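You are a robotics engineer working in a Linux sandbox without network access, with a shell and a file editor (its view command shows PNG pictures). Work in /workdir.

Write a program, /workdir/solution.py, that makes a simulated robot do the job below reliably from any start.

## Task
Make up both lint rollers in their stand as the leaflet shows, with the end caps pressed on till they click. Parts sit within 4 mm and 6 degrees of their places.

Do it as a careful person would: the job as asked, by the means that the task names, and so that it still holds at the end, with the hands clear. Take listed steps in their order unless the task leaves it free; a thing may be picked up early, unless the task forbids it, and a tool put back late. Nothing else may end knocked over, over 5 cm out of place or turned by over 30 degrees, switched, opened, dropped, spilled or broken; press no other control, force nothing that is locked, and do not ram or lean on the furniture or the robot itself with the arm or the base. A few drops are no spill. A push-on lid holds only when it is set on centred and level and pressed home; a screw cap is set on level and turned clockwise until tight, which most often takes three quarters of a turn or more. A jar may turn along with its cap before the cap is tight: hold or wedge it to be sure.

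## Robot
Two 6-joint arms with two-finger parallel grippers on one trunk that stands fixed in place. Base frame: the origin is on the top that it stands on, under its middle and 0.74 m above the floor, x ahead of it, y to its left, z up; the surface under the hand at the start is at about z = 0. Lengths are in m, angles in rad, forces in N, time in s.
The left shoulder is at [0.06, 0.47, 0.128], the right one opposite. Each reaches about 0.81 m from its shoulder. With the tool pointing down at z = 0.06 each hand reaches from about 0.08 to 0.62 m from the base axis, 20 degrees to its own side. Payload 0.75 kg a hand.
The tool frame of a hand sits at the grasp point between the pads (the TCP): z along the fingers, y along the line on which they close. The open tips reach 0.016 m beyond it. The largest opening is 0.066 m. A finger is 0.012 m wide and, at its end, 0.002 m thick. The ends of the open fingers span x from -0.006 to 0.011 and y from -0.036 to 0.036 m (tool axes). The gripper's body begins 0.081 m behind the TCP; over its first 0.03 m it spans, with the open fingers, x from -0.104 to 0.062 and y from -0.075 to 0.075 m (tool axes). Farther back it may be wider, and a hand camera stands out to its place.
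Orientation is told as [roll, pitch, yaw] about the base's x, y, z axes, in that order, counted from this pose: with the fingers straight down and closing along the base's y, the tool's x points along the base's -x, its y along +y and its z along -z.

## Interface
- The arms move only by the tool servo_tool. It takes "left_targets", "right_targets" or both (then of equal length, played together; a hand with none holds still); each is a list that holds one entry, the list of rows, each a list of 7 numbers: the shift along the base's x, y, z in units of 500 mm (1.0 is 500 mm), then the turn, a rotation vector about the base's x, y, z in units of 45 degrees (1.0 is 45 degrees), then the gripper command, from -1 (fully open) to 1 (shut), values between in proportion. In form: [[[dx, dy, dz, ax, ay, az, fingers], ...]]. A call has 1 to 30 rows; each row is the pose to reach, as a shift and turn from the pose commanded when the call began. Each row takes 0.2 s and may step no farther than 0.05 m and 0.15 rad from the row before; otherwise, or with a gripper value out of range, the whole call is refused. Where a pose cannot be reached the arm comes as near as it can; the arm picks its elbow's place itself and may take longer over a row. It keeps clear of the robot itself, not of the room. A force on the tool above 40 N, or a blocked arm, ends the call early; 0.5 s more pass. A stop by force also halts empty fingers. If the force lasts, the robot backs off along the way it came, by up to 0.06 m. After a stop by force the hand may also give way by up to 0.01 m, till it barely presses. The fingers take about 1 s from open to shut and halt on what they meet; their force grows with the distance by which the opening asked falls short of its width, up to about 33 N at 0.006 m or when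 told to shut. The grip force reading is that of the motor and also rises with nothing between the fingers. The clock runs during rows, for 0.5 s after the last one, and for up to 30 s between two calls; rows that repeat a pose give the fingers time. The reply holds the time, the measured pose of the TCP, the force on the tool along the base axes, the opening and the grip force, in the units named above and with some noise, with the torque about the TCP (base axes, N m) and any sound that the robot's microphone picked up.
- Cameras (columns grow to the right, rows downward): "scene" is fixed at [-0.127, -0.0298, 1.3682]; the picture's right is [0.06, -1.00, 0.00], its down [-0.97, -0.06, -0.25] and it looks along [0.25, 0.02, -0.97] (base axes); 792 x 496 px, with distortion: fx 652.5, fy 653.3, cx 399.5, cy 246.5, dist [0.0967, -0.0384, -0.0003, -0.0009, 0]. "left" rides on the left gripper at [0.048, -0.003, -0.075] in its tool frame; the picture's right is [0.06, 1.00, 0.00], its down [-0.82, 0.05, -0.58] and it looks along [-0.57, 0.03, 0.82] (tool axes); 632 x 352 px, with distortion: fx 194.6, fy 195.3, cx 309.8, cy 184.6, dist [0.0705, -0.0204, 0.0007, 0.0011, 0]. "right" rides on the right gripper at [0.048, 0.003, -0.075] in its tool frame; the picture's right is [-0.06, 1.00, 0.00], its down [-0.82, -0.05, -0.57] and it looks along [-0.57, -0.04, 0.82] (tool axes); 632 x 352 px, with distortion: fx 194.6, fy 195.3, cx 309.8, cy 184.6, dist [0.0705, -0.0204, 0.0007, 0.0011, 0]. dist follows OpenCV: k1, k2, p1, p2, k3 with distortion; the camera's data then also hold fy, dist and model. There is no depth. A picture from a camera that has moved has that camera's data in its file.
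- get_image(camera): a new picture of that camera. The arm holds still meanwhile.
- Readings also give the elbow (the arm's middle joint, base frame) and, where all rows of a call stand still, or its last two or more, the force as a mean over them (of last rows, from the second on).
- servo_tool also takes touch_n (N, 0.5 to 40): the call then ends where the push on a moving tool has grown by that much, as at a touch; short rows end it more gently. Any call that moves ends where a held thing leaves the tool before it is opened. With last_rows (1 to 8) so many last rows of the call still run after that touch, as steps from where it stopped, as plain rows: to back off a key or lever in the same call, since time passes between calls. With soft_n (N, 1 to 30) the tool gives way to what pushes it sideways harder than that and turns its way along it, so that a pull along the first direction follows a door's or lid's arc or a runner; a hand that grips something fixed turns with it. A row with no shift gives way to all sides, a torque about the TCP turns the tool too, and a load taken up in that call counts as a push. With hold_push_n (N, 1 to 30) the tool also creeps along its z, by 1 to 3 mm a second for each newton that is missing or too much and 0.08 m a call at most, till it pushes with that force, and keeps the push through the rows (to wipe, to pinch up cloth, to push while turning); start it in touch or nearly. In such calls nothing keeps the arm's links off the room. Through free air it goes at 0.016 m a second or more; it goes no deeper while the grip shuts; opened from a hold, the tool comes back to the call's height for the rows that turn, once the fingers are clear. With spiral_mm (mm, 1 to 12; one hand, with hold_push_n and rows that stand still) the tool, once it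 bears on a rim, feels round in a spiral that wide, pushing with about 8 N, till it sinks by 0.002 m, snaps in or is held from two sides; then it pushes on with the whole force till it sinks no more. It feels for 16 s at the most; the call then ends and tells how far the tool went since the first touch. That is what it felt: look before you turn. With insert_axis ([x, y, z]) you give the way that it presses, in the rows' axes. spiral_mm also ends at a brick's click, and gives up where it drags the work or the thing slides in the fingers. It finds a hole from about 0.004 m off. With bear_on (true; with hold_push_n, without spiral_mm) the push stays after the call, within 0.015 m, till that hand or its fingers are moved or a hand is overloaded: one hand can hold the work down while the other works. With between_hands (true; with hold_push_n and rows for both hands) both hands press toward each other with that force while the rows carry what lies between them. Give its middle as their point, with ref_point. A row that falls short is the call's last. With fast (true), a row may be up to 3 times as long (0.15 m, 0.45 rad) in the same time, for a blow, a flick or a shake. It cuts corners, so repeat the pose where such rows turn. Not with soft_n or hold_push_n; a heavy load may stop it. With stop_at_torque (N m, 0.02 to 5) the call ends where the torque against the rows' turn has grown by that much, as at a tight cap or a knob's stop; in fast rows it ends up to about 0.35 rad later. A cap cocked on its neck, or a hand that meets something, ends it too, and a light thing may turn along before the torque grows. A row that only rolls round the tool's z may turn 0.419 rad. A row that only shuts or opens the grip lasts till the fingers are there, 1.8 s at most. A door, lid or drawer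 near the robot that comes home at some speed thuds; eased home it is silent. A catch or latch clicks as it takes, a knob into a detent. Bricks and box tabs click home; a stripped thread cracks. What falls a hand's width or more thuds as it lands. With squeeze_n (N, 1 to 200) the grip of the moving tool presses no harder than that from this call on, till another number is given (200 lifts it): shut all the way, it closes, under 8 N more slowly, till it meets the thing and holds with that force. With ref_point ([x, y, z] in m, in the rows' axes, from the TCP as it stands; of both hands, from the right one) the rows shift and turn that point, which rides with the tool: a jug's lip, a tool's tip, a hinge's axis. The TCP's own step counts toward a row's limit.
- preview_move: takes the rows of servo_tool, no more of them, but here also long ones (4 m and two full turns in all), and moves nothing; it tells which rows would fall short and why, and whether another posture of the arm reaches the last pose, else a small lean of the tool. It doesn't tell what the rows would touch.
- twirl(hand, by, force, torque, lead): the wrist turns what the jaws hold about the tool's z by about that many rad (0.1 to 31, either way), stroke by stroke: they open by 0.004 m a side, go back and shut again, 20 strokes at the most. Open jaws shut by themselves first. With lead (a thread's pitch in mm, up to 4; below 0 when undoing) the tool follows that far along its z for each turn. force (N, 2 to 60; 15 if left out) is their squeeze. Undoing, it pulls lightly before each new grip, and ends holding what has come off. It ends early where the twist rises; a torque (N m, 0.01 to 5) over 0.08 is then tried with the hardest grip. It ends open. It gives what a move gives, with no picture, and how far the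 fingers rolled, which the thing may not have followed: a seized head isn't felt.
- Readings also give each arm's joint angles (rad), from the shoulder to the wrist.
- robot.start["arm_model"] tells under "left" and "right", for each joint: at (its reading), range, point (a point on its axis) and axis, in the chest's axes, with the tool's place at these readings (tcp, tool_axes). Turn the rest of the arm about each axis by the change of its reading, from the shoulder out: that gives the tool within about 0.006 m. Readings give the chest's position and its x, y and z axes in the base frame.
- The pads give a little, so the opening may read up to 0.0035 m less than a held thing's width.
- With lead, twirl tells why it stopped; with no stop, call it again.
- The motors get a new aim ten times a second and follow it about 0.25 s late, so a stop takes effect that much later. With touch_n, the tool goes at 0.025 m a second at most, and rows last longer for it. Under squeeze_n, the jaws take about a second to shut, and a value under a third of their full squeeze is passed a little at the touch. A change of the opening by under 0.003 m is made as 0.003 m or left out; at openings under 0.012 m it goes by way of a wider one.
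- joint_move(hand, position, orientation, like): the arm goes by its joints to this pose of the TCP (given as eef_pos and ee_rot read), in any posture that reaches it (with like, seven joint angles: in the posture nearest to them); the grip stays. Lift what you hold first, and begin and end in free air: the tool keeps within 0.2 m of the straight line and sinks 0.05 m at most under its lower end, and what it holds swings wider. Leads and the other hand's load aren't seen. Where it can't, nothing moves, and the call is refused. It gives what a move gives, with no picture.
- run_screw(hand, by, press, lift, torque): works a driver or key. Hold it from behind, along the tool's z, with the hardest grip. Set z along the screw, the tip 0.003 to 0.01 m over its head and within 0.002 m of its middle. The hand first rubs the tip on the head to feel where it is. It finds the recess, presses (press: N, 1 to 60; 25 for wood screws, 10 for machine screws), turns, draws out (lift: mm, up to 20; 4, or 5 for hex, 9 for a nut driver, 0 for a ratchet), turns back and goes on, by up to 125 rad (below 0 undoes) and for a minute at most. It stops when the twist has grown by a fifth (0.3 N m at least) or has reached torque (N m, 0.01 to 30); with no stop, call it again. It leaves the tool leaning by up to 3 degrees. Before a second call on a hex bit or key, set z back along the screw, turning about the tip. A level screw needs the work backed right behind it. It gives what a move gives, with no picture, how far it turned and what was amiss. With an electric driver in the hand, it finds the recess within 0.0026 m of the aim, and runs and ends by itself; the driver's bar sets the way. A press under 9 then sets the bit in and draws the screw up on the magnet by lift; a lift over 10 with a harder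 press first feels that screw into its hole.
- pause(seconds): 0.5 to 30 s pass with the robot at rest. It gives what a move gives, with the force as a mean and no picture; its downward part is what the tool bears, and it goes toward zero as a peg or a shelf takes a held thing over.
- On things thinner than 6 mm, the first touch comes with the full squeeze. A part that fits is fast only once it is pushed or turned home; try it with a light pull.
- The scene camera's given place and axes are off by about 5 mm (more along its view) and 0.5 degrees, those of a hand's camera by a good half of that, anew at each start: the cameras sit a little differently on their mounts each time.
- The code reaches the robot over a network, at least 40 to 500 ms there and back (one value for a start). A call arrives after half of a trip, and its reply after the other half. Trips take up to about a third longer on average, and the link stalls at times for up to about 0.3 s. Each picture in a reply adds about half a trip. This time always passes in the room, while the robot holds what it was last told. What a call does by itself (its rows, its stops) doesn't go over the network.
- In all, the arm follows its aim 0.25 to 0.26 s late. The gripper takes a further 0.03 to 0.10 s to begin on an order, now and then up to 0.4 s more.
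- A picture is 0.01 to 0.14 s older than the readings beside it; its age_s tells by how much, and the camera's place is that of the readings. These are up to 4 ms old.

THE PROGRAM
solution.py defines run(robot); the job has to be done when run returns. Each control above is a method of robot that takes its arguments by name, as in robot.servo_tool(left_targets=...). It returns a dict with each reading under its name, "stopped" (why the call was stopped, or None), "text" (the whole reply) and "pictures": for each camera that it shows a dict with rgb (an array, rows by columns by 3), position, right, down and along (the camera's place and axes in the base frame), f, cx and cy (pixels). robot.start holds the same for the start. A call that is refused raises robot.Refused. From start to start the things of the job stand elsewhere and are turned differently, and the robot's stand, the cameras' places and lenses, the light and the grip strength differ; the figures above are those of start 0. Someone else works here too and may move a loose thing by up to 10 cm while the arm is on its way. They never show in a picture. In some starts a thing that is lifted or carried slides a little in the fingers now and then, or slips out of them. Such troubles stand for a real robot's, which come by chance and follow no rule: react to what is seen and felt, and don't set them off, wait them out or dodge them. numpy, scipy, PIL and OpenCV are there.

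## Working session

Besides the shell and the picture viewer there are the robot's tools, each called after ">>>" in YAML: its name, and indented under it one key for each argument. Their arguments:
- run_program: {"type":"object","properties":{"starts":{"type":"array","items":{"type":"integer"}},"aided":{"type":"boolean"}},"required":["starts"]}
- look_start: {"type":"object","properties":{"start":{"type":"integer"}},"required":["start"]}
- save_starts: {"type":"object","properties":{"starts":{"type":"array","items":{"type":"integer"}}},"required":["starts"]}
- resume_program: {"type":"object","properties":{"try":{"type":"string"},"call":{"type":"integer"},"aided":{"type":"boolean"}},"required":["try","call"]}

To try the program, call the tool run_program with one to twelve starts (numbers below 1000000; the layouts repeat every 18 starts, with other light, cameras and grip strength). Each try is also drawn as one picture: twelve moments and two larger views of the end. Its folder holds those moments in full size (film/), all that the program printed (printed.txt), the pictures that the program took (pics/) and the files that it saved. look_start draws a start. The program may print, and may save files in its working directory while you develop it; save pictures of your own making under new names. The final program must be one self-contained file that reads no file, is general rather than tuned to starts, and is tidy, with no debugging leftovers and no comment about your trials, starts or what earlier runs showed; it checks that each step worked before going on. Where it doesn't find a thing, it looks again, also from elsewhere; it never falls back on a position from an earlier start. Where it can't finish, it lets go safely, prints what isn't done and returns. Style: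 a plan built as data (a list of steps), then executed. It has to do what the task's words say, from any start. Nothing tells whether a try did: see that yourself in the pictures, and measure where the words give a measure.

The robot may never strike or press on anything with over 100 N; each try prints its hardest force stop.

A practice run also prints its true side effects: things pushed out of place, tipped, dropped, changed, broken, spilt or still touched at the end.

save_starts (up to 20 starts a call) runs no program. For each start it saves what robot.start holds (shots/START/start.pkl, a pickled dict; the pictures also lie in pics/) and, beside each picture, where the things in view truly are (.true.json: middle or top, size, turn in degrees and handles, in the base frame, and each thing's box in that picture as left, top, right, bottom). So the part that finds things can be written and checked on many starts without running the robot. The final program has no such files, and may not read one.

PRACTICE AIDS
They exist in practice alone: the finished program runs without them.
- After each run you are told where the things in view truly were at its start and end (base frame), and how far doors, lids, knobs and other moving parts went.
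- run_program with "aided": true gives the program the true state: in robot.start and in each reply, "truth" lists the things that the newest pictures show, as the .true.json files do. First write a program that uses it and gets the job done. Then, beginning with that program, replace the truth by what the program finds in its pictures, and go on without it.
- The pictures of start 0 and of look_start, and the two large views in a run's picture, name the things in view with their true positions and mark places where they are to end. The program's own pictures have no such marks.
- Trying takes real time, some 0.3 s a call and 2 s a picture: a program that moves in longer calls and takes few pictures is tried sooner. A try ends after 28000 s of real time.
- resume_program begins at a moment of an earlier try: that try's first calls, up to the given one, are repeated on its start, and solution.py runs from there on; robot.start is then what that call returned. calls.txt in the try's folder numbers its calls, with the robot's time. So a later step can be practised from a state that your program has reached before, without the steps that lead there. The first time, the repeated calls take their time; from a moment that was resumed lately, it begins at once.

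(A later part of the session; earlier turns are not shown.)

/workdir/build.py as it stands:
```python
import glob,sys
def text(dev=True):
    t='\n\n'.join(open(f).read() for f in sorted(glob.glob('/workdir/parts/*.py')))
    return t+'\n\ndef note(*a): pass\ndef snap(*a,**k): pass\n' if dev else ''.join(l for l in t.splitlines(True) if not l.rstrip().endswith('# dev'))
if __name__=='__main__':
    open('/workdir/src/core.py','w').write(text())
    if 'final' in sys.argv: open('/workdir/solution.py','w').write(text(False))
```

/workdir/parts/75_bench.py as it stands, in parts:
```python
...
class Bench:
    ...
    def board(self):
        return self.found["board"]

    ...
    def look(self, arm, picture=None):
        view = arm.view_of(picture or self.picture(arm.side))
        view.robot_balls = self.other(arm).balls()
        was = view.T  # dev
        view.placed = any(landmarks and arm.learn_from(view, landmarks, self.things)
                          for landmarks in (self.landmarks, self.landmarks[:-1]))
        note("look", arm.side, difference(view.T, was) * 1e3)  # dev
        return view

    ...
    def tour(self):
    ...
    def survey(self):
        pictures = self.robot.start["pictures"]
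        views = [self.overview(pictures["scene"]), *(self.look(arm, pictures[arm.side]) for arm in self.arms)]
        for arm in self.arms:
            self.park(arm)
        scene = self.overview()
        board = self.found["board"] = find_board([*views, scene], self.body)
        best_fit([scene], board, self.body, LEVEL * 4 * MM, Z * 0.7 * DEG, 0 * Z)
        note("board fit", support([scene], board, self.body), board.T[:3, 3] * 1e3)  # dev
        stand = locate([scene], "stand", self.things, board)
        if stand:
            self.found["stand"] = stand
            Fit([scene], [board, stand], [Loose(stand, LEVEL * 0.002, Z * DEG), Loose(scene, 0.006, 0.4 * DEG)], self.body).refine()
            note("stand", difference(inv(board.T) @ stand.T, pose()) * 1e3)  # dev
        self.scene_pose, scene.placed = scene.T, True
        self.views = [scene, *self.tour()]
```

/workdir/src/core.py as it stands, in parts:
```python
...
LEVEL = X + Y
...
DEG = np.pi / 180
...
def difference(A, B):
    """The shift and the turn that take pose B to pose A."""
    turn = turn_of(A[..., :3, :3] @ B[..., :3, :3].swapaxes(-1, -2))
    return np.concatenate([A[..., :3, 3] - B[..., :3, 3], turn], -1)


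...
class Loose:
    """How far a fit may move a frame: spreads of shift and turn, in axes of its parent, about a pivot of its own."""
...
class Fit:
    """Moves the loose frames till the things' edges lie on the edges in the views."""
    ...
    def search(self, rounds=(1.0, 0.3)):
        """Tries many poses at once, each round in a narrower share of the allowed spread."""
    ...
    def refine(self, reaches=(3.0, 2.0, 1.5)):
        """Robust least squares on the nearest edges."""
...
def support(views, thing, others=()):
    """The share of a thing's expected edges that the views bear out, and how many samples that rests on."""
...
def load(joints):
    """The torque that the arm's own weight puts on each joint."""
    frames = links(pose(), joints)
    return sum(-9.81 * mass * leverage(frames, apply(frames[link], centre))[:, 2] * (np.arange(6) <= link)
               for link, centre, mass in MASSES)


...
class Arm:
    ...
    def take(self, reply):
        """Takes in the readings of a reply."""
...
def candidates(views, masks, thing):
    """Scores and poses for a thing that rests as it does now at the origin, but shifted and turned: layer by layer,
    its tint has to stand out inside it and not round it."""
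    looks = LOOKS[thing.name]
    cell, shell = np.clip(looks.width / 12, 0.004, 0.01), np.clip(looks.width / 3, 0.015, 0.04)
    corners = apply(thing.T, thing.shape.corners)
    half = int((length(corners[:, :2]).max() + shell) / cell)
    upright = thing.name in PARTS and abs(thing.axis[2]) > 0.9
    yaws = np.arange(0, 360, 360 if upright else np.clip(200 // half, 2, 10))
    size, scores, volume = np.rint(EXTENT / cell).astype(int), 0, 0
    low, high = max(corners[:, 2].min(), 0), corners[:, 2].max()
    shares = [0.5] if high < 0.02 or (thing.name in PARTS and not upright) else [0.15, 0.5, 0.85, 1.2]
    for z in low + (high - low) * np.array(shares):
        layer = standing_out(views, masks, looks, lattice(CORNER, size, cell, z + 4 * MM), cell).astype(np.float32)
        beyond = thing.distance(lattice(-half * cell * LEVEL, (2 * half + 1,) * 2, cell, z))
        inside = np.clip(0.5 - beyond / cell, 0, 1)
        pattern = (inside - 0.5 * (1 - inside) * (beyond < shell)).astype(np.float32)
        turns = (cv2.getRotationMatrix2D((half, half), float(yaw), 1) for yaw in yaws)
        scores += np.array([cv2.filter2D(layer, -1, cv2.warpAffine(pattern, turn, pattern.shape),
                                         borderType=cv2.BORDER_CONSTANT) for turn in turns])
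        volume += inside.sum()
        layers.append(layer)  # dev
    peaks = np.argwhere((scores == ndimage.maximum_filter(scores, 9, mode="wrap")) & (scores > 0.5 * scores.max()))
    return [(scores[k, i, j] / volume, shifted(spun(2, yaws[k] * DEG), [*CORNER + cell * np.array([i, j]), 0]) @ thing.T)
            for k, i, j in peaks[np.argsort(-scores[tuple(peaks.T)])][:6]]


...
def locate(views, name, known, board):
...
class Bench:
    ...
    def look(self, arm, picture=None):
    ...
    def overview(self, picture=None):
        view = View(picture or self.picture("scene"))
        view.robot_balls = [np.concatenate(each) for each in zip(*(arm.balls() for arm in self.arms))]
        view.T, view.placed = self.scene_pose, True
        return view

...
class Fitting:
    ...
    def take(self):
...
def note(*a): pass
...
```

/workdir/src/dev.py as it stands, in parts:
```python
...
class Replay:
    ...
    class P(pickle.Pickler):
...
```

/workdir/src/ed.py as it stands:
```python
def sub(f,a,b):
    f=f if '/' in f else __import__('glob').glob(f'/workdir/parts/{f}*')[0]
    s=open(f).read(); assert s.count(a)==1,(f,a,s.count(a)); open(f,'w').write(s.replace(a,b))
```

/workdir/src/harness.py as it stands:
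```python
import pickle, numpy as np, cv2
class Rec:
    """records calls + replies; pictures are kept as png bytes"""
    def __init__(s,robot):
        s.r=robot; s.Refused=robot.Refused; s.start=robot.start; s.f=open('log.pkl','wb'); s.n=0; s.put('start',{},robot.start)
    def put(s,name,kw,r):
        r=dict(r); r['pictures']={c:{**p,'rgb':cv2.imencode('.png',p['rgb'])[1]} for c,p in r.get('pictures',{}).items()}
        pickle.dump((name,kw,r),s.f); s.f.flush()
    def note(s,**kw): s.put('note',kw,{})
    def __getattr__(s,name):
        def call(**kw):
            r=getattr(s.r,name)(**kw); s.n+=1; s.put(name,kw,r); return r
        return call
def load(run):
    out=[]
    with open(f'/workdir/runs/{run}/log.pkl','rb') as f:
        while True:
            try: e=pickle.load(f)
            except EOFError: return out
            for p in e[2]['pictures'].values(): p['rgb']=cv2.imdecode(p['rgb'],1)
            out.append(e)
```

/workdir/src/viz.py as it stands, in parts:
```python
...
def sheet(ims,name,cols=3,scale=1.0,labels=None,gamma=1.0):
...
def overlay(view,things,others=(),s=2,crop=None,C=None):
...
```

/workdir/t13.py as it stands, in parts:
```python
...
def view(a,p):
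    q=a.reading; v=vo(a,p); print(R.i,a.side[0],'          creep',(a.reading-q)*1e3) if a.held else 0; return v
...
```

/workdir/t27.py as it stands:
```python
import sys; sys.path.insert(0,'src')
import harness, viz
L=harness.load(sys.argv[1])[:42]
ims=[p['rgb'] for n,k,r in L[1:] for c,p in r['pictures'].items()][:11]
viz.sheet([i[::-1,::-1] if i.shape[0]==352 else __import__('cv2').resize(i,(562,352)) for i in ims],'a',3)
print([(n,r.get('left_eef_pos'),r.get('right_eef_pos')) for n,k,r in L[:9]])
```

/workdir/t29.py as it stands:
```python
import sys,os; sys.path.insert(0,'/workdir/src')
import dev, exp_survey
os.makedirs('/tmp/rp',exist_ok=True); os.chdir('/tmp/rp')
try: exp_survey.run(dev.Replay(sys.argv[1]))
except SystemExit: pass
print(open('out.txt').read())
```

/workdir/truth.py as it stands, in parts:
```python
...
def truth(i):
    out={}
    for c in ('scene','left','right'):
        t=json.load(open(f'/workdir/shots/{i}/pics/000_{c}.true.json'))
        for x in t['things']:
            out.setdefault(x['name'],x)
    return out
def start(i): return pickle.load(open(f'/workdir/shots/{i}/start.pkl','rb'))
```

View /workdir/pics/a.png

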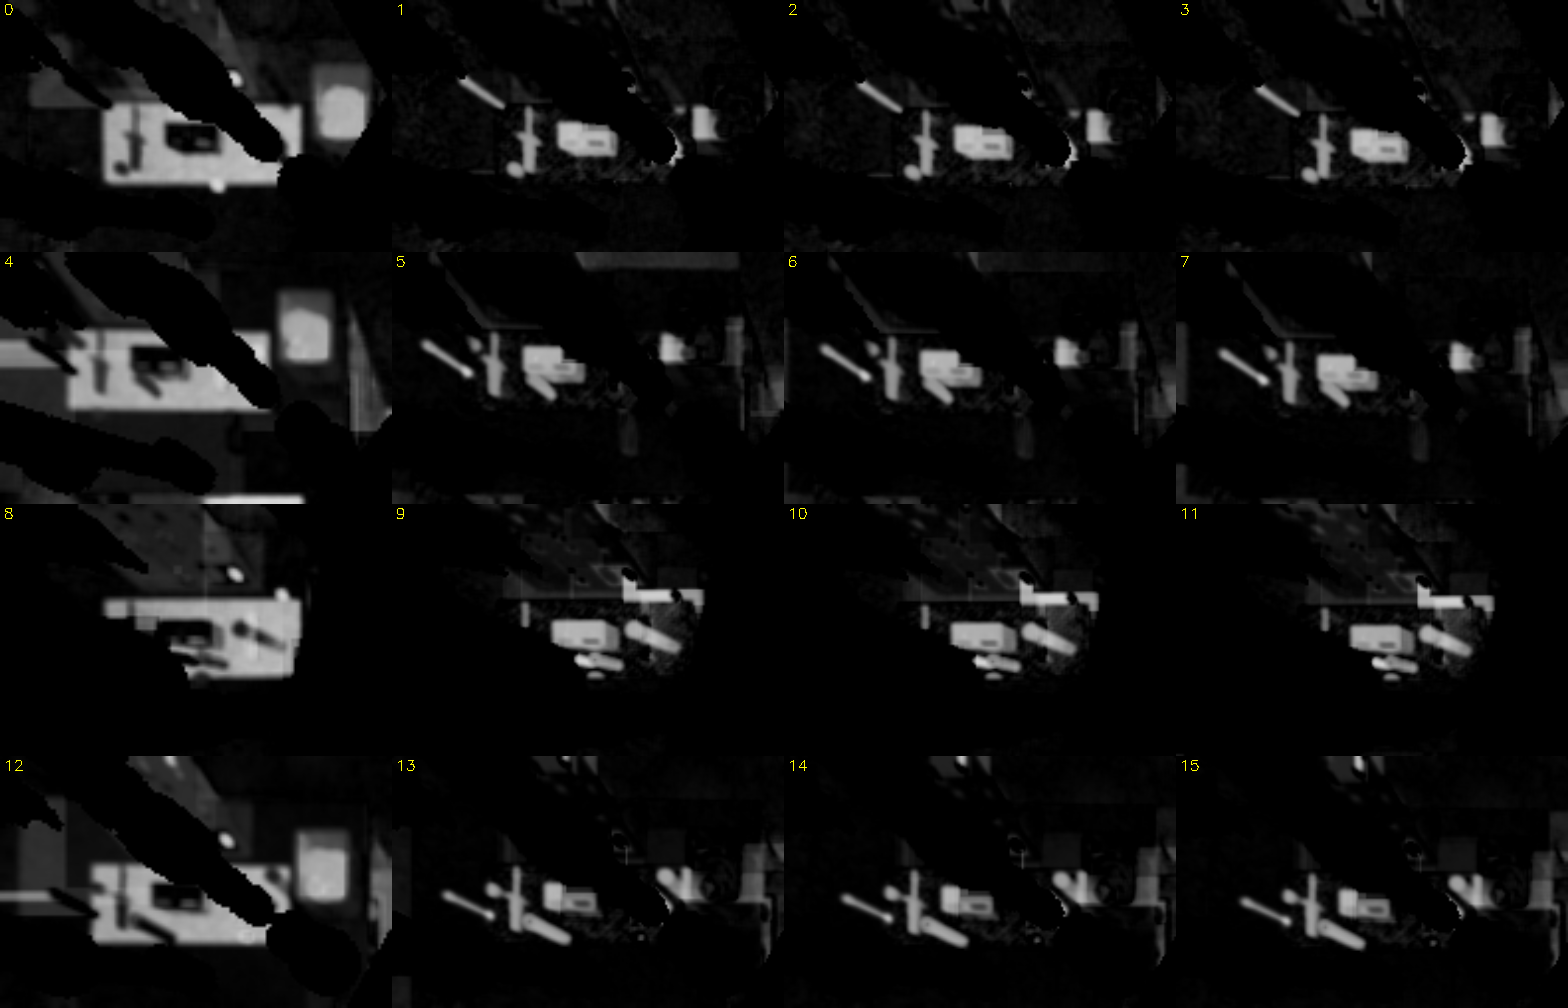

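```bash
cd /workdir && python3 - <<'E'
import sys,re; sys.path.insert(0,'src')
from ed import sub
sub('70','np.clip(200 // half, 2, 10)','np.clip(120 // half, 2, 10)')
sub('70','[0.15, 0.5, 0.85, 1.2]','[0.15, 0.5, 0.85]')
s=open('parts/75_bench.py').read()
s=s[:s.index('        board = self.found["board"] = find_board')]+'''        board = self.found["board"] = locate([*views, scene], "board", self.body, None)
        Fit([scene], [board], [Loose(board, LEVEL * 0.01, Z * DEG), Loose(scene, 0.006, 0.4 * DEG)], self.body).search((0.5,)).refine()
        note("board fit", support([scene], board, self.body), board.T[:3, 3] * 1e3)  # dev
        self.scene_pose = scene.T
        self.views = [scene, *self.tour()]
'''
open('parts/75_bench.py','w').write(s)
sub('75','''note("look", arm.side, difference(view.T, was) * 1e3)''','''note("look", arm.side, difference(view.T, was) * 1e3, view.placed, [np.round(support([view], t, self.things), 2).tolist() for t in self.landmarks])''')
E
python3 build.py; for s in 0 4 7 9; do python3 t29.py 012_start$s; done; cat solution.py
```

```text
diverged at 7 get_image joint_move
0 look left [ 0.  0.  0.  0.  0.  0.] False []
0 look right [ 0.  0.  0.  0.  0.  0.] False []
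5 locate board [[0.59, 0.94, 399.0], [0.59, 0.94, 399.0], [0.41, 0.46, 332.0]]
5 board fit (0.9445680562704597, 238) [272.3 -28.3   0. ]
6 look left [-1.   0.5 -1.  -0.9  5.2  5.5] True [[0.93, 60.0]]

diverged at 7 get_image joint_move
0 look left [ 0.  0.  0.  0.  0.  0.] False []
0 look right [ 0.  0.  0.  0.  0.  0.] False []
5 locate board [[0.43, 0.72, 359.0], [0.43, 0.72, 359.0], [0.35, 0.16, 384.0]]
5 board fit (0.7250909593243822, 167) [372.1  88.9  -0. ]
6 look left [  2.7  16.3  10.2   8.2 -40.5   6.6] True [[0.86, 97.0]]

diverged at 8 get_image joint_move
0 look left [ 0.  0.  0.  0.  0.  0.] False []
0 look right [ 0.  0.  0.  0.  0.  0.] False []
6 locate board [[0.55, 0.84, 368.0], [0.54, 0.84, 368.0], [0.33, 0.15, 432.0]]
6 board fit (0.8801213038943386, 191) [ 377.4   68.3    0. ]
7 look left [  9.4   9.9   5.3  13.8 -29.9  10.3] True [[0.9, 95.0]]

diverged at 8 get_image joint_move
0 look left [ 0.  0.  0.  0.  0.  0.] False []
0 look right [ 0.  0.  0.  0.  0.  0.] False []
6 locate board [[0.41, 0.62, 382.0], [0.41, 0.62, 382.0], [0.34, 0.18, 392.0]]
6 board fit (0.7236580511396457, 189) [ 384.    17.8    0. ]
7 look left [ 11.4   6.8   0.2  72.2 -25.2 -71.3] True [[0.92, 90.0]]

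import sys; sys.path.insert(0,'/workdir/src')
import dev, core
def run(robot):
    robot=dev.instrument(robot); b=core.Bench(robot); b.survey(); return b
```

>>> run_program:
  starts: [19,20,22,24,27,28]
  aided: true

```text
start 19: the program ran to its end; ended at 37 s after 41 calls; force stops 0; side effects: none; picture: runs/014_start19/film.png
truly, at the start (base frame, m): pink roller handle middle [0.263, -0.231, 0.03], turned -90.0 degrees; short sticky roll middle [0.255, -0.323, 0.04], turned 168.0 degrees; white roller handle middle [0.267, 0.169, 0.037], turned -90.0 degrees; blue spool middle [0.395, 0.293, 0.059], turned -150.0 degrees; long sticky roll middle [0.103, 0.301, 0.05], turned 158.0 degrees; clear roller cover middle [0.401, -0.334, 0.073], turned 118.0 degrees; pink end cap middle [0.114, -0.093, 0.013], turned 153.0 degrees; white end cap middle [0.171, 0.241, 0.016], turned 6.0 degrees; roller stand middle [0.265, -0.032, 0.031], turned -90.0 degrees; red felt board middle [0.265, -0.032, 0.019], turned -90.0 degrees; lint roller leaflet middle [0.531, -0.014, 0.133], turned -89.0 degrees
truly, at the end (base frame, m): pink roller handle middle [0.263, -0.231, 0.03], turned -90.0 degrees; short sticky roll middle [0.255, -0.323, 0.04], turned 168.0 degrees; white roller handle middle [0.267, 0.169, 0.037], turned -90.0 degrees; blue spool middle [0.395, 0.293, 0.059], turned -150.0 degrees; long sticky roll middle [0.103, 0.301, 0.05], turned 158.0 degrees; clear roller cover middle [0.401, -0.334, 0.073], turned 118.0 degrees; pink end cap middle [0.114, -0.093, 0.013], turned 153.0 degrees; white end cap middle [0.171, 0.241, 0.016], turned 6.0 degrees; pink t-shirt middle [0.334, -0.556, 0.041], its own corners (two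 of the hem, then the upper outer ends) [[0.415, -0.56, 0.006], [0.329, -0.579, 0.006], [0.314, -0.474, 0.015], [0.392, -0.615, 0.01]], the middle of its top edge [0.239, -0.503, 0.006], 16% lying open; small washing tub middle [0.34, -0.552, 0.045], turned 90.0 degrees; lint roller leaflet middle [0.531, -0.014, 0.133], turned -89.0 degrees; roller stand middle [0.265, -0.032, 0.031], turned -90.0 degrees

start 20: the program ran to its end; ended at 43 s after 42 calls; force stops 0; side effects: none; picture: runs/014_start20/film.png
truly, at the start (base frame, m): pink roller handle middle [0.362, -0.231, 0.03], turned -90.0 degrees; short sticky roll middle [0.35, -0.351, 0.04], turned 178.0 degrees; white roller handle middle [0.367, 0.169, 0.037], turned -90.0 degrees; blue spool middle [0.235, 0.022, 0.059], turned 51.0 degrees; long sticky roll middle [0.446, 0.281, 0.058], turned 96.0 degrees; clear roller cover middle [0.426, -0.353, 0.073], turned 93.0 degrees; pink end cap middle [0.202, -0.079, 0.008], turned -134.0 degrees; white end cap middle [0.215, 0.204, 0.013], turned 176.0 degrees; roller stand middle [0.365, -0.032, 0.031], turned -90.0 degrees; red felt board middle [0.365, -0.032, 0.019], turned -90.0 degrees; lint roller leaflet middle [0.622, -0.037, 0.133], turned -90.0 degrees
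truly, at the end (base frame, m): pink roller handle middle [0.362, -0.231, 0.03], turned -90.0 degrees; short sticky roll middle [0.35, -0.351, 0.04], turned 178.0 degrees; white roller handle middle [0.367, 0.169, 0.037], turned -90.0 degrees; blue spool middle [0.235, 0.022, 0.059], turned 51.0 degrees; long sticky roll middle [0.446, 0.281, 0.058], turned 96.0 degrees; clear roller cover middle [0.426, -0.353, 0.073], turned 93.0 degrees; pink end cap middle [0.202, -0.079, 0.008], turned -134.0 degrees; white end cap middle [0.215, 0.204, 0.013], turned 176.0 degrees; pink t-shirt middle [0.434, -0.556, 0.041], its own corners (two of the hem, then the upper outer ends) [[0.515, -0.56, 0.006], [0.429, -0.579, 0.006], [0.413, -0.474, 0.015], [0.492, -0.615, 0.01]], the middle of its top edge [0.339, -0.503, 0.006], 16% lying open; small washing tub middle [0.44, -0.552, 0.045], turned 90.0 degrees; roller stand middle [0.365, -0.032, 0.031], turned -90.0 degrees; lint roller leaflet middle [0.622, -0.037, 0.133], turned -90.0 degrees; red felt board middle [0.365, -0.032, 0.019], turned -90.0 degrees

start 22: the program ran to its end; ended at 33 s after 38 calls; force stops 0; side effects: none; picture: runs/014_start22/film.png
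truly, at the start (base frame, m): pink roller handle middle [0.362, -0.131, 0.03], turned -90.0 degrees; short sticky roll middle [0.28, 0.106, 0.04], turned -70.0 degrees; white roller handle middle [0.367, 0.269, 0.037], turned -90.0 degrees; blue spool middle [0.352, 0.393, 0.059], turned -144.0 degrees; long sticky roll middle [0.45, 0.373, 0.058], turned 137.0 degrees; clear roller cover middle [0.131, -0.176, 0.025], turned -86.0 degrees; pink end cap middle [0.427, -0.253, 0.016], turned -171.0 degrees; white end cap middle [0.201, 0.305, 0.008], turned -40.0 degrees; roller stand middle [0.365, 0.068, 0.031], turned -90.0 degrees; red felt board middle [0.365, 0.068, 0.019], turned -90.0 degrees; lint roller leaflet middle [0.627, 0.111, 0.133], turned -91.0 degrees; pink t-shirt middle [0.434, -0.456, 0.041], its own corners (two of the hem, then the upper outer ends) [[0.515, -0.46, 0.006], [0.429, -0.479, 0.006], [0.413, -0.374, 0.015], [0.492, -0.515, 0.01]], the middle of its top edge [0.339, -0.403, 0.006], 16% lying open; small washing tub middle [0.44, -0.452, 0.045], turned 90.0 degrees
truly, at the end (base frame, m): pink roller handle middle [0.362, -0.131, 0.03], turned -90.0 degrees; short sticky roll middle [0.28, 0.106, 0.04], turned -70.0 degrees; white roller handle middle [0.367, 0.269, 0.037], turned -90.0 degrees; blue spool middle [0.352, 0.393, 0.059], turned -144.0 degrees; long sticky roll middle [0.45, 0.373, 0.058], turned 137.0 degrees; clear roller cover middle [0.131, -0.176, 0.025], turned -86.0 degrees; pink end cap middle [0.427, -0.253, 0.016], turned -171.0 degrees; white end cap middle [0.201, 0.305, 0.008], turned -40.0 degrees; pink t-shirt middle [0.434, -0.456, 0.041], its own corners (two of the hem, then the upper outer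 ends) [[0.515, -0.46, 0.006], [0.429, -0.479, 0.006], [0.413, -0.374, 0.015], [0.492, -0.515, 0.01]], the middle of its top edge [0.339, -0.403, 0.006], 16% lying open; small washing tub middle [0.44, -0.452, 0.045], turned 90.0 degrees; roller stand middle [0.365, 0.068, 0.031], turned -90.0 degrees; lint roller leaflet middle [0.627, 0.111, 0.133], turned -91.0 degrees; red felt board middle [0.365, 0.068, 0.019], turned -90.0 degrees

start 24: the program ran to its end; ended at 49 s after 44 calls; force stops 0; side effects: none; picture: runs/014_start24/film.png
truly, at the start (base frame, m): pink roller handle middle [0.362, -0.131, 0.03], turned -90.0 degrees; short sticky roll middle [0.497, -0.167, 0.04], turned -138.0 degrees; white roller handle middle [0.367, 0.269, 0.037], turned -90.0 degrees; blue spool middle [0.462, 0.407, 0.059], turned 116.0 degrees; long sticky roll middle [0.583, 0.347, 0.02], turned 91.0 degrees; clear roller cover middle [0.266, -0.003, 0.073], turned 111.0 degrees; pink end cap middle [0.315, -0.195, 0.016], turned 83.0 degrees; white end cap middle [0.246, 0.372, 0.016], turned -57.0 degrees; roller stand middle [0.365, 0.068, 0.031], turned -90.0 degrees; red felt board middle [0.365, 0.068, 0.019], turned -90.0 degrees; lint roller leaflet middle [0.635, 0.068, 0.133], turned -90.0 degrees
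truly, at the end (base frame, m): pink roller handle middle [0.362, -0.131, 0.03], turned -90.0 degrees; short sticky roll middle [0.497, -0.167, 0.04], turned -138.0 degrees; white roller handle middle [0.367, 0.269, 0.037], turned -90.0 degrees; blue spool middle [0.462, 0.407, 0.059], turned 116.0 degrees; long sticky roll middle [0.583, 0.347, 0.02], turned 91.0 degrees; clear roller cover middle [0.266, -0.003, 0.073], turned 111.0 degrees; pink end cap middle [0.315, -0.195, 0.016], turned 83.0 degrees; white end cap middle [0.246, 0.372, 0.016], turned -57.0 degrees; pink t-shirt middle [0.434, -0.456, 0.041], its own corners (two of the hem, then the upper outer ends) [[0.515, -0.46, 0.006], [0.429, -0.479, 0.006], [0.413, -0.374, 0.015], [0.492, -0.515, 0.01]], the middle of its top edge [0.339, -0.403, 0.006], 16% lying open; small washing tub middle [0.44, -0.452, 0.045], turned 90.0 degrees; roller stand middle [0.365, 0.068, 0.031], turned -90.0 degrees; red felt board middle [0.365, 0.068, 0.019], turned -90.0 degrees; lint roller leaflet middle [0.635, 0.068, 0.133], turned -90.0 degrees

start 27: the program ran to its end; ended at 49 s after 45 calls; force stops 0; side effects: none; picture: runs/014_start27/film.png
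truly, at the start (base frame, m): pink roller handle middle [0.363, -0.181, 0.03], turned -90.0 degrees; short sticky roll middle [0.201, -0.147, 0.032], turned -164.0 degrees; white roller handle middle [0.367, 0.219, 0.037], turned -90.0 degrees; blue spool middle [0.246, 0.11, 0.059], turned 7.0 degrees; long sticky roll middle [0.144, 0.195, 0.019], turned 91.0 degrees; clear roller cover middle [0.43, -0.307, 0.073], turned 14.0 degrees; pink end cap middle [0.208, 0.012, 0.008], turned -99.0 degrees; white end cap middle [0.219, 0.297, 0.014], turned 9.0 degrees; roller stand middle [0.365, 0.018, 0.031], turned -90.0 degrees; red felt board middle [0.365, 0.018, 0.019], turned -90.0 degrees; lint roller leaflet middle [0.631, 0.034, 0.133], turned -90.0 degrees; pink t-shirt middle [0.434, -0.506, 0.041], its own corners (two of the hem, then the upper outer ends) [[0.515, -0.509, 0.006], [0.429, -0.529, 0.006], [0.414, -0.424, 0.015], [0.492, -0.565, 0.01]], the middle of its top edge [0.339, -0.452, 0.006], 16% lying open
truly, at the end (base frame, m): pink roller handle middle [0.363, -0.181, 0.03], turned -90.0 degrees; short sticky roll middle [0.201, -0.147, 0.032], turned -164.0 degrees; white roller handle middle [0.367, 0.219, 0.037], turned -90.0 degrees; blue spool middle [0.246, 0.11, 0.059], turned 7.0 degrees; long sticky roll middle [0.144, 0.195, 0.019], turned 91.0 degrees; clear roller cover middle [0.43, -0.307, 0.073], turned 14.0 degrees; pink end cap middle [0.208, 0.012, 0.008], turned -99.0 degrees; white end cap middle [0.219, 0.297, 0.014], turned 9.0 degrees; pink t-shirt middle [0.434, -0.506, 0.041], its own corners (two of the hem, then the upper outer ends) [[0.515, -0.509, 0.006], [0.429, -0.529, 0.006], [0.414, -0.424, 0.015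], [0.492, -0.565, 0.01]], the middle of its top edge [0.339, -0.452, 0.006], 16% lying open; small washing tub middle [0.44, -0.502, 0.045], turned 90.0 degrees; roller stand middle [0.365, 0.018, 0.031], turned -90.0 degrees; red felt board middle [0.365, 0.018, 0.019], turned -90.0 degrees; lint roller leaflet middle [0.631, 0.034, 0.133], turned -90.0 degrees

start 28: the program ran to its end; ended at 39 s after 42 calls; force stops 0; side effects: none; picture: runs/014_start28/film.png
truly, at the start (base frame, m): pink roller handle middle [0.262, -0.181, 0.03], turned -90.0 degrees; short sticky roll middle [0.38, -0.304, 0.04], turned 90.0 degrees; white roller handle middle [0.267, 0.219, 0.037], turned -90.0 degrees; blue spool middle [0.213, 0.353, 0.059], turned 100.0 degrees; long sticky roll middle [0.365, 0.447, 0.019], turned -176.0 degrees; clear roller cover middle [0.183, -0.042, 0.073], turned 96.0 degrees; pink end cap middle [0.298, -0.262, 0.016], turned 17.0 degrees; white end cap middle [0.118, 0.244, 0.014], turned 101.0 degrees; roller stand middle [0.265, 0.018, 0.031], turned -90.0 degrees; lint roller leaflet middle [0.535, 0.018, 0.133], turned -90.0 degrees; red felt board middle [0.265, 0.018, 0.019], turned -90.0 degrees
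truly, at the end (base frame, m): pink roller handle middle [0.262, -0.181, 0.03], turned -90.0 degrees; short sticky roll middle [0.38, -0.304, 0.04], turned 90.0 degrees; white roller handle middle [0.267, 0.219, 0.037], turned -90.0 degrees; blue spool middle [0.213, 0.353, 0.059], turned 100.0 degrees; long sticky roll middle [0.365, 0.447, 0.019], turned -176.0 degrees; clear roller cover middle [0.183, -0.042, 0.073], turned 96.0 degrees; pink end cap middle [0.298, -0.262, 0.016], turned 17.0 degrees; white end cap middle [0.118, 0.244, 0.014], turned 101.0 degrees; pink t-shirt middle [0.334, -0.506, 0.041], its own corners (two of the hem, then the upper outer ends) [[0.415, -0.51, 0.006], [0.329, -0.529, 0.006], [0.313, -0.424, 0.015], [0.392, -0.565, 0.01]], the middle of its top edge [0.239, -0.453, 0.006], 16% lying open; small washing tub middle [0.34, -0.502, 0.045], turned 90.0 degrees; lint roller leaflet middle [0.535, 0.018, 0.133], turned -90.0 degrees; roller stand middle [0.265, 0.018, 0.031], turned -90.0 degrees
```

```bash
cd /workdir && for s in 19 24 27; do grep -v '^0' runs/014_start$s/out.txt; done; grep -c False runs/014*/out.txt; sed -i 's/\[:42\]/[:50]/; s/\[:11\]/[:12]/' t27.py; python3 t27.py 014_start27
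```

```text
5 locate board [[0.48, 0.68, 367.0], [0.48, 0.68, 367.0]]
5 board fit (0.7818590992160027, 182) [265.4 -21.1   0. ]
6 look left [-0.5  0.2 -0.5 -0.2  2.4  2. ] True [[0.91, 51.0]]
8 look left [-0.1  3.1  0.5  3.7 -1.9  0.5] True [[0.85, 36.0]]
13 look left [ -1.2   8.3   3.  -27.3   5.3  -4.1] True [[0.51, 148.0]]
21 look left [-1.6 -2.4 -1.9 -0.2  4.   0.4] True [[0.67, 129.0]]
26 look left [-0.1  0.  -0.   0.2  0.7 -0.7] True [[0.91, 56.0]]
27 look right [  0.8   5.    0.9 -14.2  -8.9  48. ] True [[0.96, 66.0]]
29 look right [ -1.2   4.2   2.  -13.4   0.6  -2.5] True [[0.94, 69.0]]
33 look right [  2.4   1.6   0.1   1.1  14.7   1. ] True [[0.73, 166.0]]
37 look right [ 2.2  0.1 -0.4 -5.5  2.5  1.2] True [[0.8, 134.0]]
41 look right [-0.2  0.  -0.  -0.2  0.7  0.3] True [[0.96, 55.0]]
5 locate board [[0.57, 0.7, 360.0], [0.57, 0.7, 360.0], [0.39, 0.16, 350.0]]
5 board fit (0.9552793842893773, 223) [367.6  74.7  -0. ]
6 look left [-11.1   4.8  13.2 -23.4 -33.5 -16.8] True [[0.78, 104.0]]
8 look left [ 0.  0.  0.  0.  0.  0.] False [[0.14, 126.0]]
13 look left [ 0.  0.  0.  0.  0.  0.] False [[0.27, 110.0]]
17 look left [ 31.3   7.8   1.6  30.3  39.    0.7] True [[0.53, 122.0]]
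22 look left [-1.8 -0.5 -0.3  1.2  2.  -0.8] True [[0.81, 94.0]]
23 look right [ 2.   0.1  2.  -1.4 -8.   4.3] True [[0.82, 98.0]]
25 look right [ 5.7  0.  -1.6 -2.5  9.2 -2.4] True [[0.81, 86.0]]
30 look right [-0.5  0.8  0.6 -5.9 -1.7  0.1] True [[0.87, 86.0]]
38 look right [ -3.3   2.7   1.2   7.4 -14.8  -2.3] True [[0.58, 125.0]]
44 look right [ 0.1 -0.1  0.  -1.   0.1  0.5] True [[0.82, 98.0]]
5 locate board [[0.43, 0.56, 410.0], [0.43, 0.54, 413.0], [0.31, 0.2, 476.0]]
5 board fit (0.7547010045810022, 204) [358.8  20.2  -0. ]
6 look left [  2.    7.9  -5.8  69.    5.9 -73.5] True [[0.95, 67.0]]
8 look left [-4.9 -3.1  6.   6.7 -0.6  3.1] True [[0.8, 123.0]]
12 look left [ 2.2  0.9 -0.6 -3.3 10.6 -1.8] True [[0.65, 150.0]]
21 look left [ 2.5  0.   1.4 -6.2  2.2 -0. ] True [[0.62, 147.0]]
27 look left [ 0.  -0.1  0.   0.9  0.4 -2.1] True [[0.92, 95.0]]
28 look right [ -4.8 -12.3   0.   -1.8   6.1  -9.5] True [[0.84, 99.0]]
30 look right [14.6 -2.8 -5.2  7.3 27.1  0.1] True [[0.54, 102.0]]
36 look right [  7.8  -4.1   7.8  25.3 -18.9  -5.2] True [[0.65, 96.0]]
39 look right [-2.   1.7 -0.5 -0.6 -6.8 -0.7] True [[0.55, 131.0]]
45 look right [-0.4  0.3 -0.2 -0.2  1.7  1.2] True [[0.86, 97.0]]
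runs/014_start19/out.txt:2
runs/014_start20/out.txt:3
runs/014_start22/out.txt:2
runs/014_start24/out.txt:4
runs/014_start27/out.txt:2
runs/014_start28/out.txt:2
[('start', [0.3482, 0.2325, 0.2387], [0.3353, -0.1127, 0.2383]), ('joint_move', [0.3809, 0.2957, 0.2564], [0.3357, -0.1124, 0.2379]), ('joint_move', [0.3966, 0.366, 0.2736], [0.3356, -0.1125, 0.2378]), ('joint_move', [0.3976, 0.3667, 0.2732], [0.3944, -0.2367, 0.2656]), ('joint_move', [0.3975, 0.3669, 0.2731], [0.3974, -0.3653, 0.2733]), ('get_image', None, None), ('get_image', None, None), ('joint_move', [0.3257, 0.42, 0.2282], [0.3972, -0.3668, 0.2732]), ('get_image', None, None)]
```

View /workdir/pics/a.png

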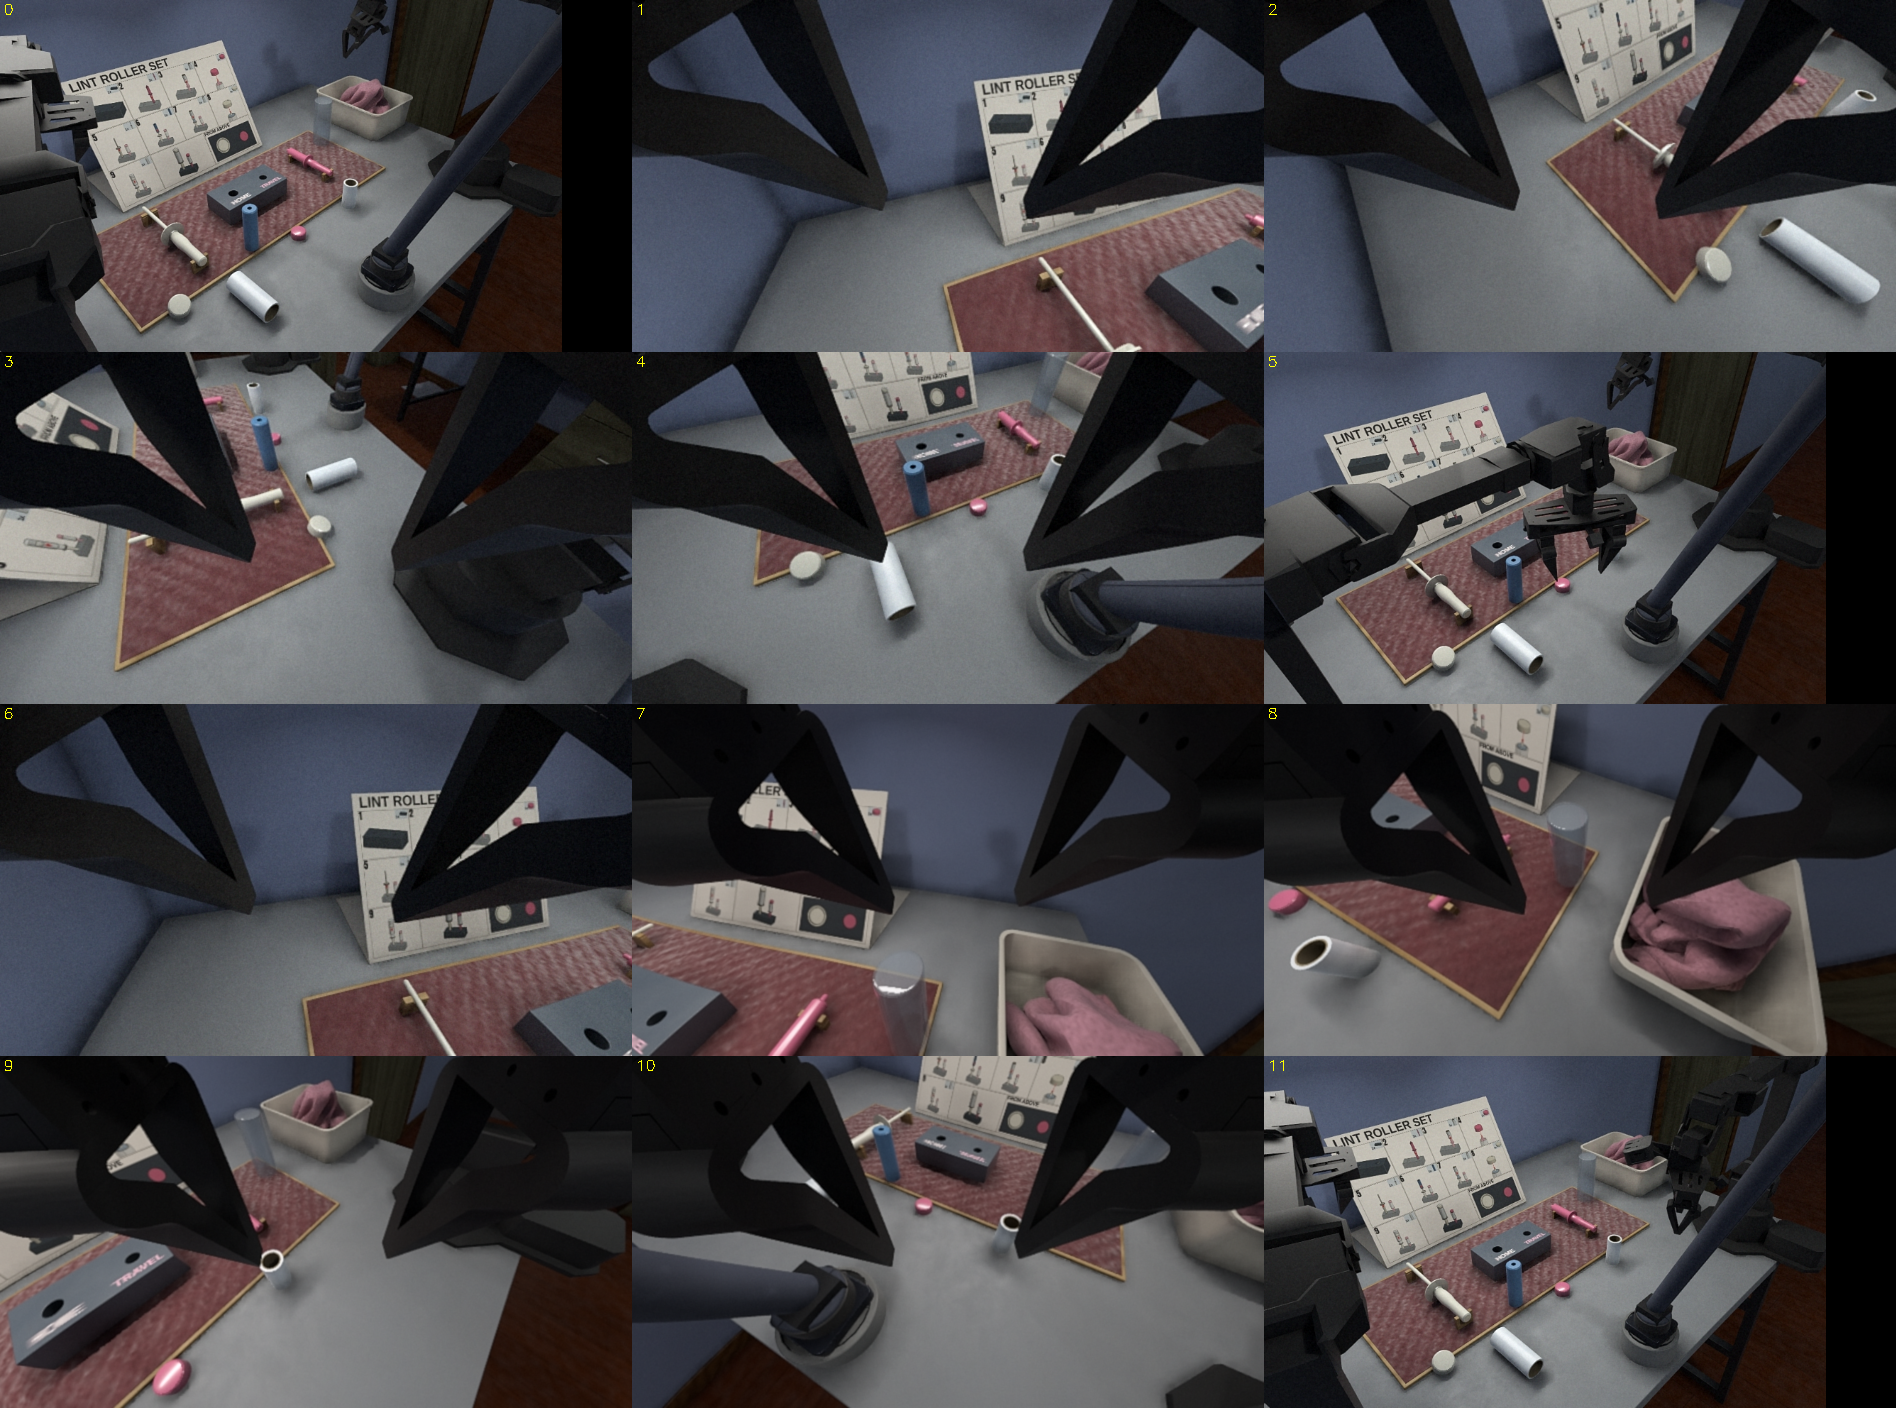

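```bash
cd /workdir && cat > src/offline.py <<'E'
"""dev only: feeds the logged pictures of a run to a fresh Bench, whatever moves the present code would make"""
import dev, core, harness, pickle
from core import *
from shapefit import true_thing
class Feed:
    def __init__(s,run,upto=60):
        s.L=[]
        with open(f'/workdir/runs/{run}/log.pkl','rb') as f:
            while len(s.L)<upto:
                try: e=pickle.load(f)
                except EOFError: break
                for p in e[2]['pictures'].values(): p['rgb']=cv2.imdecode(p['rgb'],1)
                s.L.append(e)
        s.start=s.L[0][2]; s.truth={}
        for n,k,r in s.L:
            for e in r.get('truth') or []: s.truth.setdefault(e['name'],e)
    def pictures(s,bench):
        for n,k,r in s.L[1:]:
            if n=='get_image': yield k['camera'],r['pictures'][k['camera']]
            elif n=='joint_move': bench.arms[k['hand']=='right'].take(r)
            elif n=='servo_tool': return
E
cat > t32.py <<'E'
import sys; sys.path.insert(0,'/workdir/src')
from offline import *; import viz
core.note=lambda *a: print(*a)
ims=[]
for run in sys.argv[1:]:
    F=Feed(run); B=Bench(F); P=F.start['pictures']
    views=[B.overview(P['scene']),*(B.look(a,P[a.side]) for a in B.arms)]
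    for cam,p in F.pictures(B):
        if cam=='scene':
            if B.found: continue
            scene=B.overview(p); board=B.found['board']=locate([*views,scene],'board',B.body,None)
            Fit([scene], [board], [Loose(board, LEVEL * 0.01, Z * DEG), Loose(scene, 0.006, 0.4 * DEG)], B.body).search((0.5,)).refine(); B.scene_pose=scene.T
            print(support([scene],board,B.body))
        else:
            v=B.look(B.arms[cam=='right'],p); ims.append(viz.overlay(v,[board],B.body,s=1)[::-1,::-1])
viz.sheet(ims[:6],'a',3)
E
python3 t32.py 014_start24
```

```text
look left [ 0.  0.  0.  0.  0.  0.] False []
look right [ 0.  0.  0.  0.  0.  0.] False []
locate board [[0.57, 0.7, 360.0], [0.57, 0.7, 360.0], [0.39, 0.16, 350.0]]
(0.9552793842893773, 223)
look left [-11.1   4.8  13.2 -23.4 -33.5 -16.8] True [[0.78, 104.0]]
look left [ 0.  0.  0.  0.  0.  0.] False [[0.14, 126.0]]
look left [ 0.  0.  0.  0.  0.  0.] False [[0.27, 110.0]]
look left [ 30.9   7.8   1.7  29.8  38.4   0.4] True [[0.51, 122.0]]
look left [-1.8 -0.4 -0.3  1.2  2.  -0.7] True [[0.82, 94.0]]
look right [ 2.8  1.   1.5 -2.9 -6.9  3.6] True [[0.82, 98.0]]
look right [ -0.4   5.1   0.3 -19.6  -3.7  -8.4] True [[0.9, 85.0]]
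look right [ 0.1 -0.3  1.1 -3.6  0.3  1. ] True [[0.9, 87.0]]
look right [-1.5  2.2 -0.2  3.2 -1.4 -0.6] True [[0.59, 126.0]]
look right [-0.   0.1  0.   0.3  0.2  0.2] True [[0.82, 97.0]]
```

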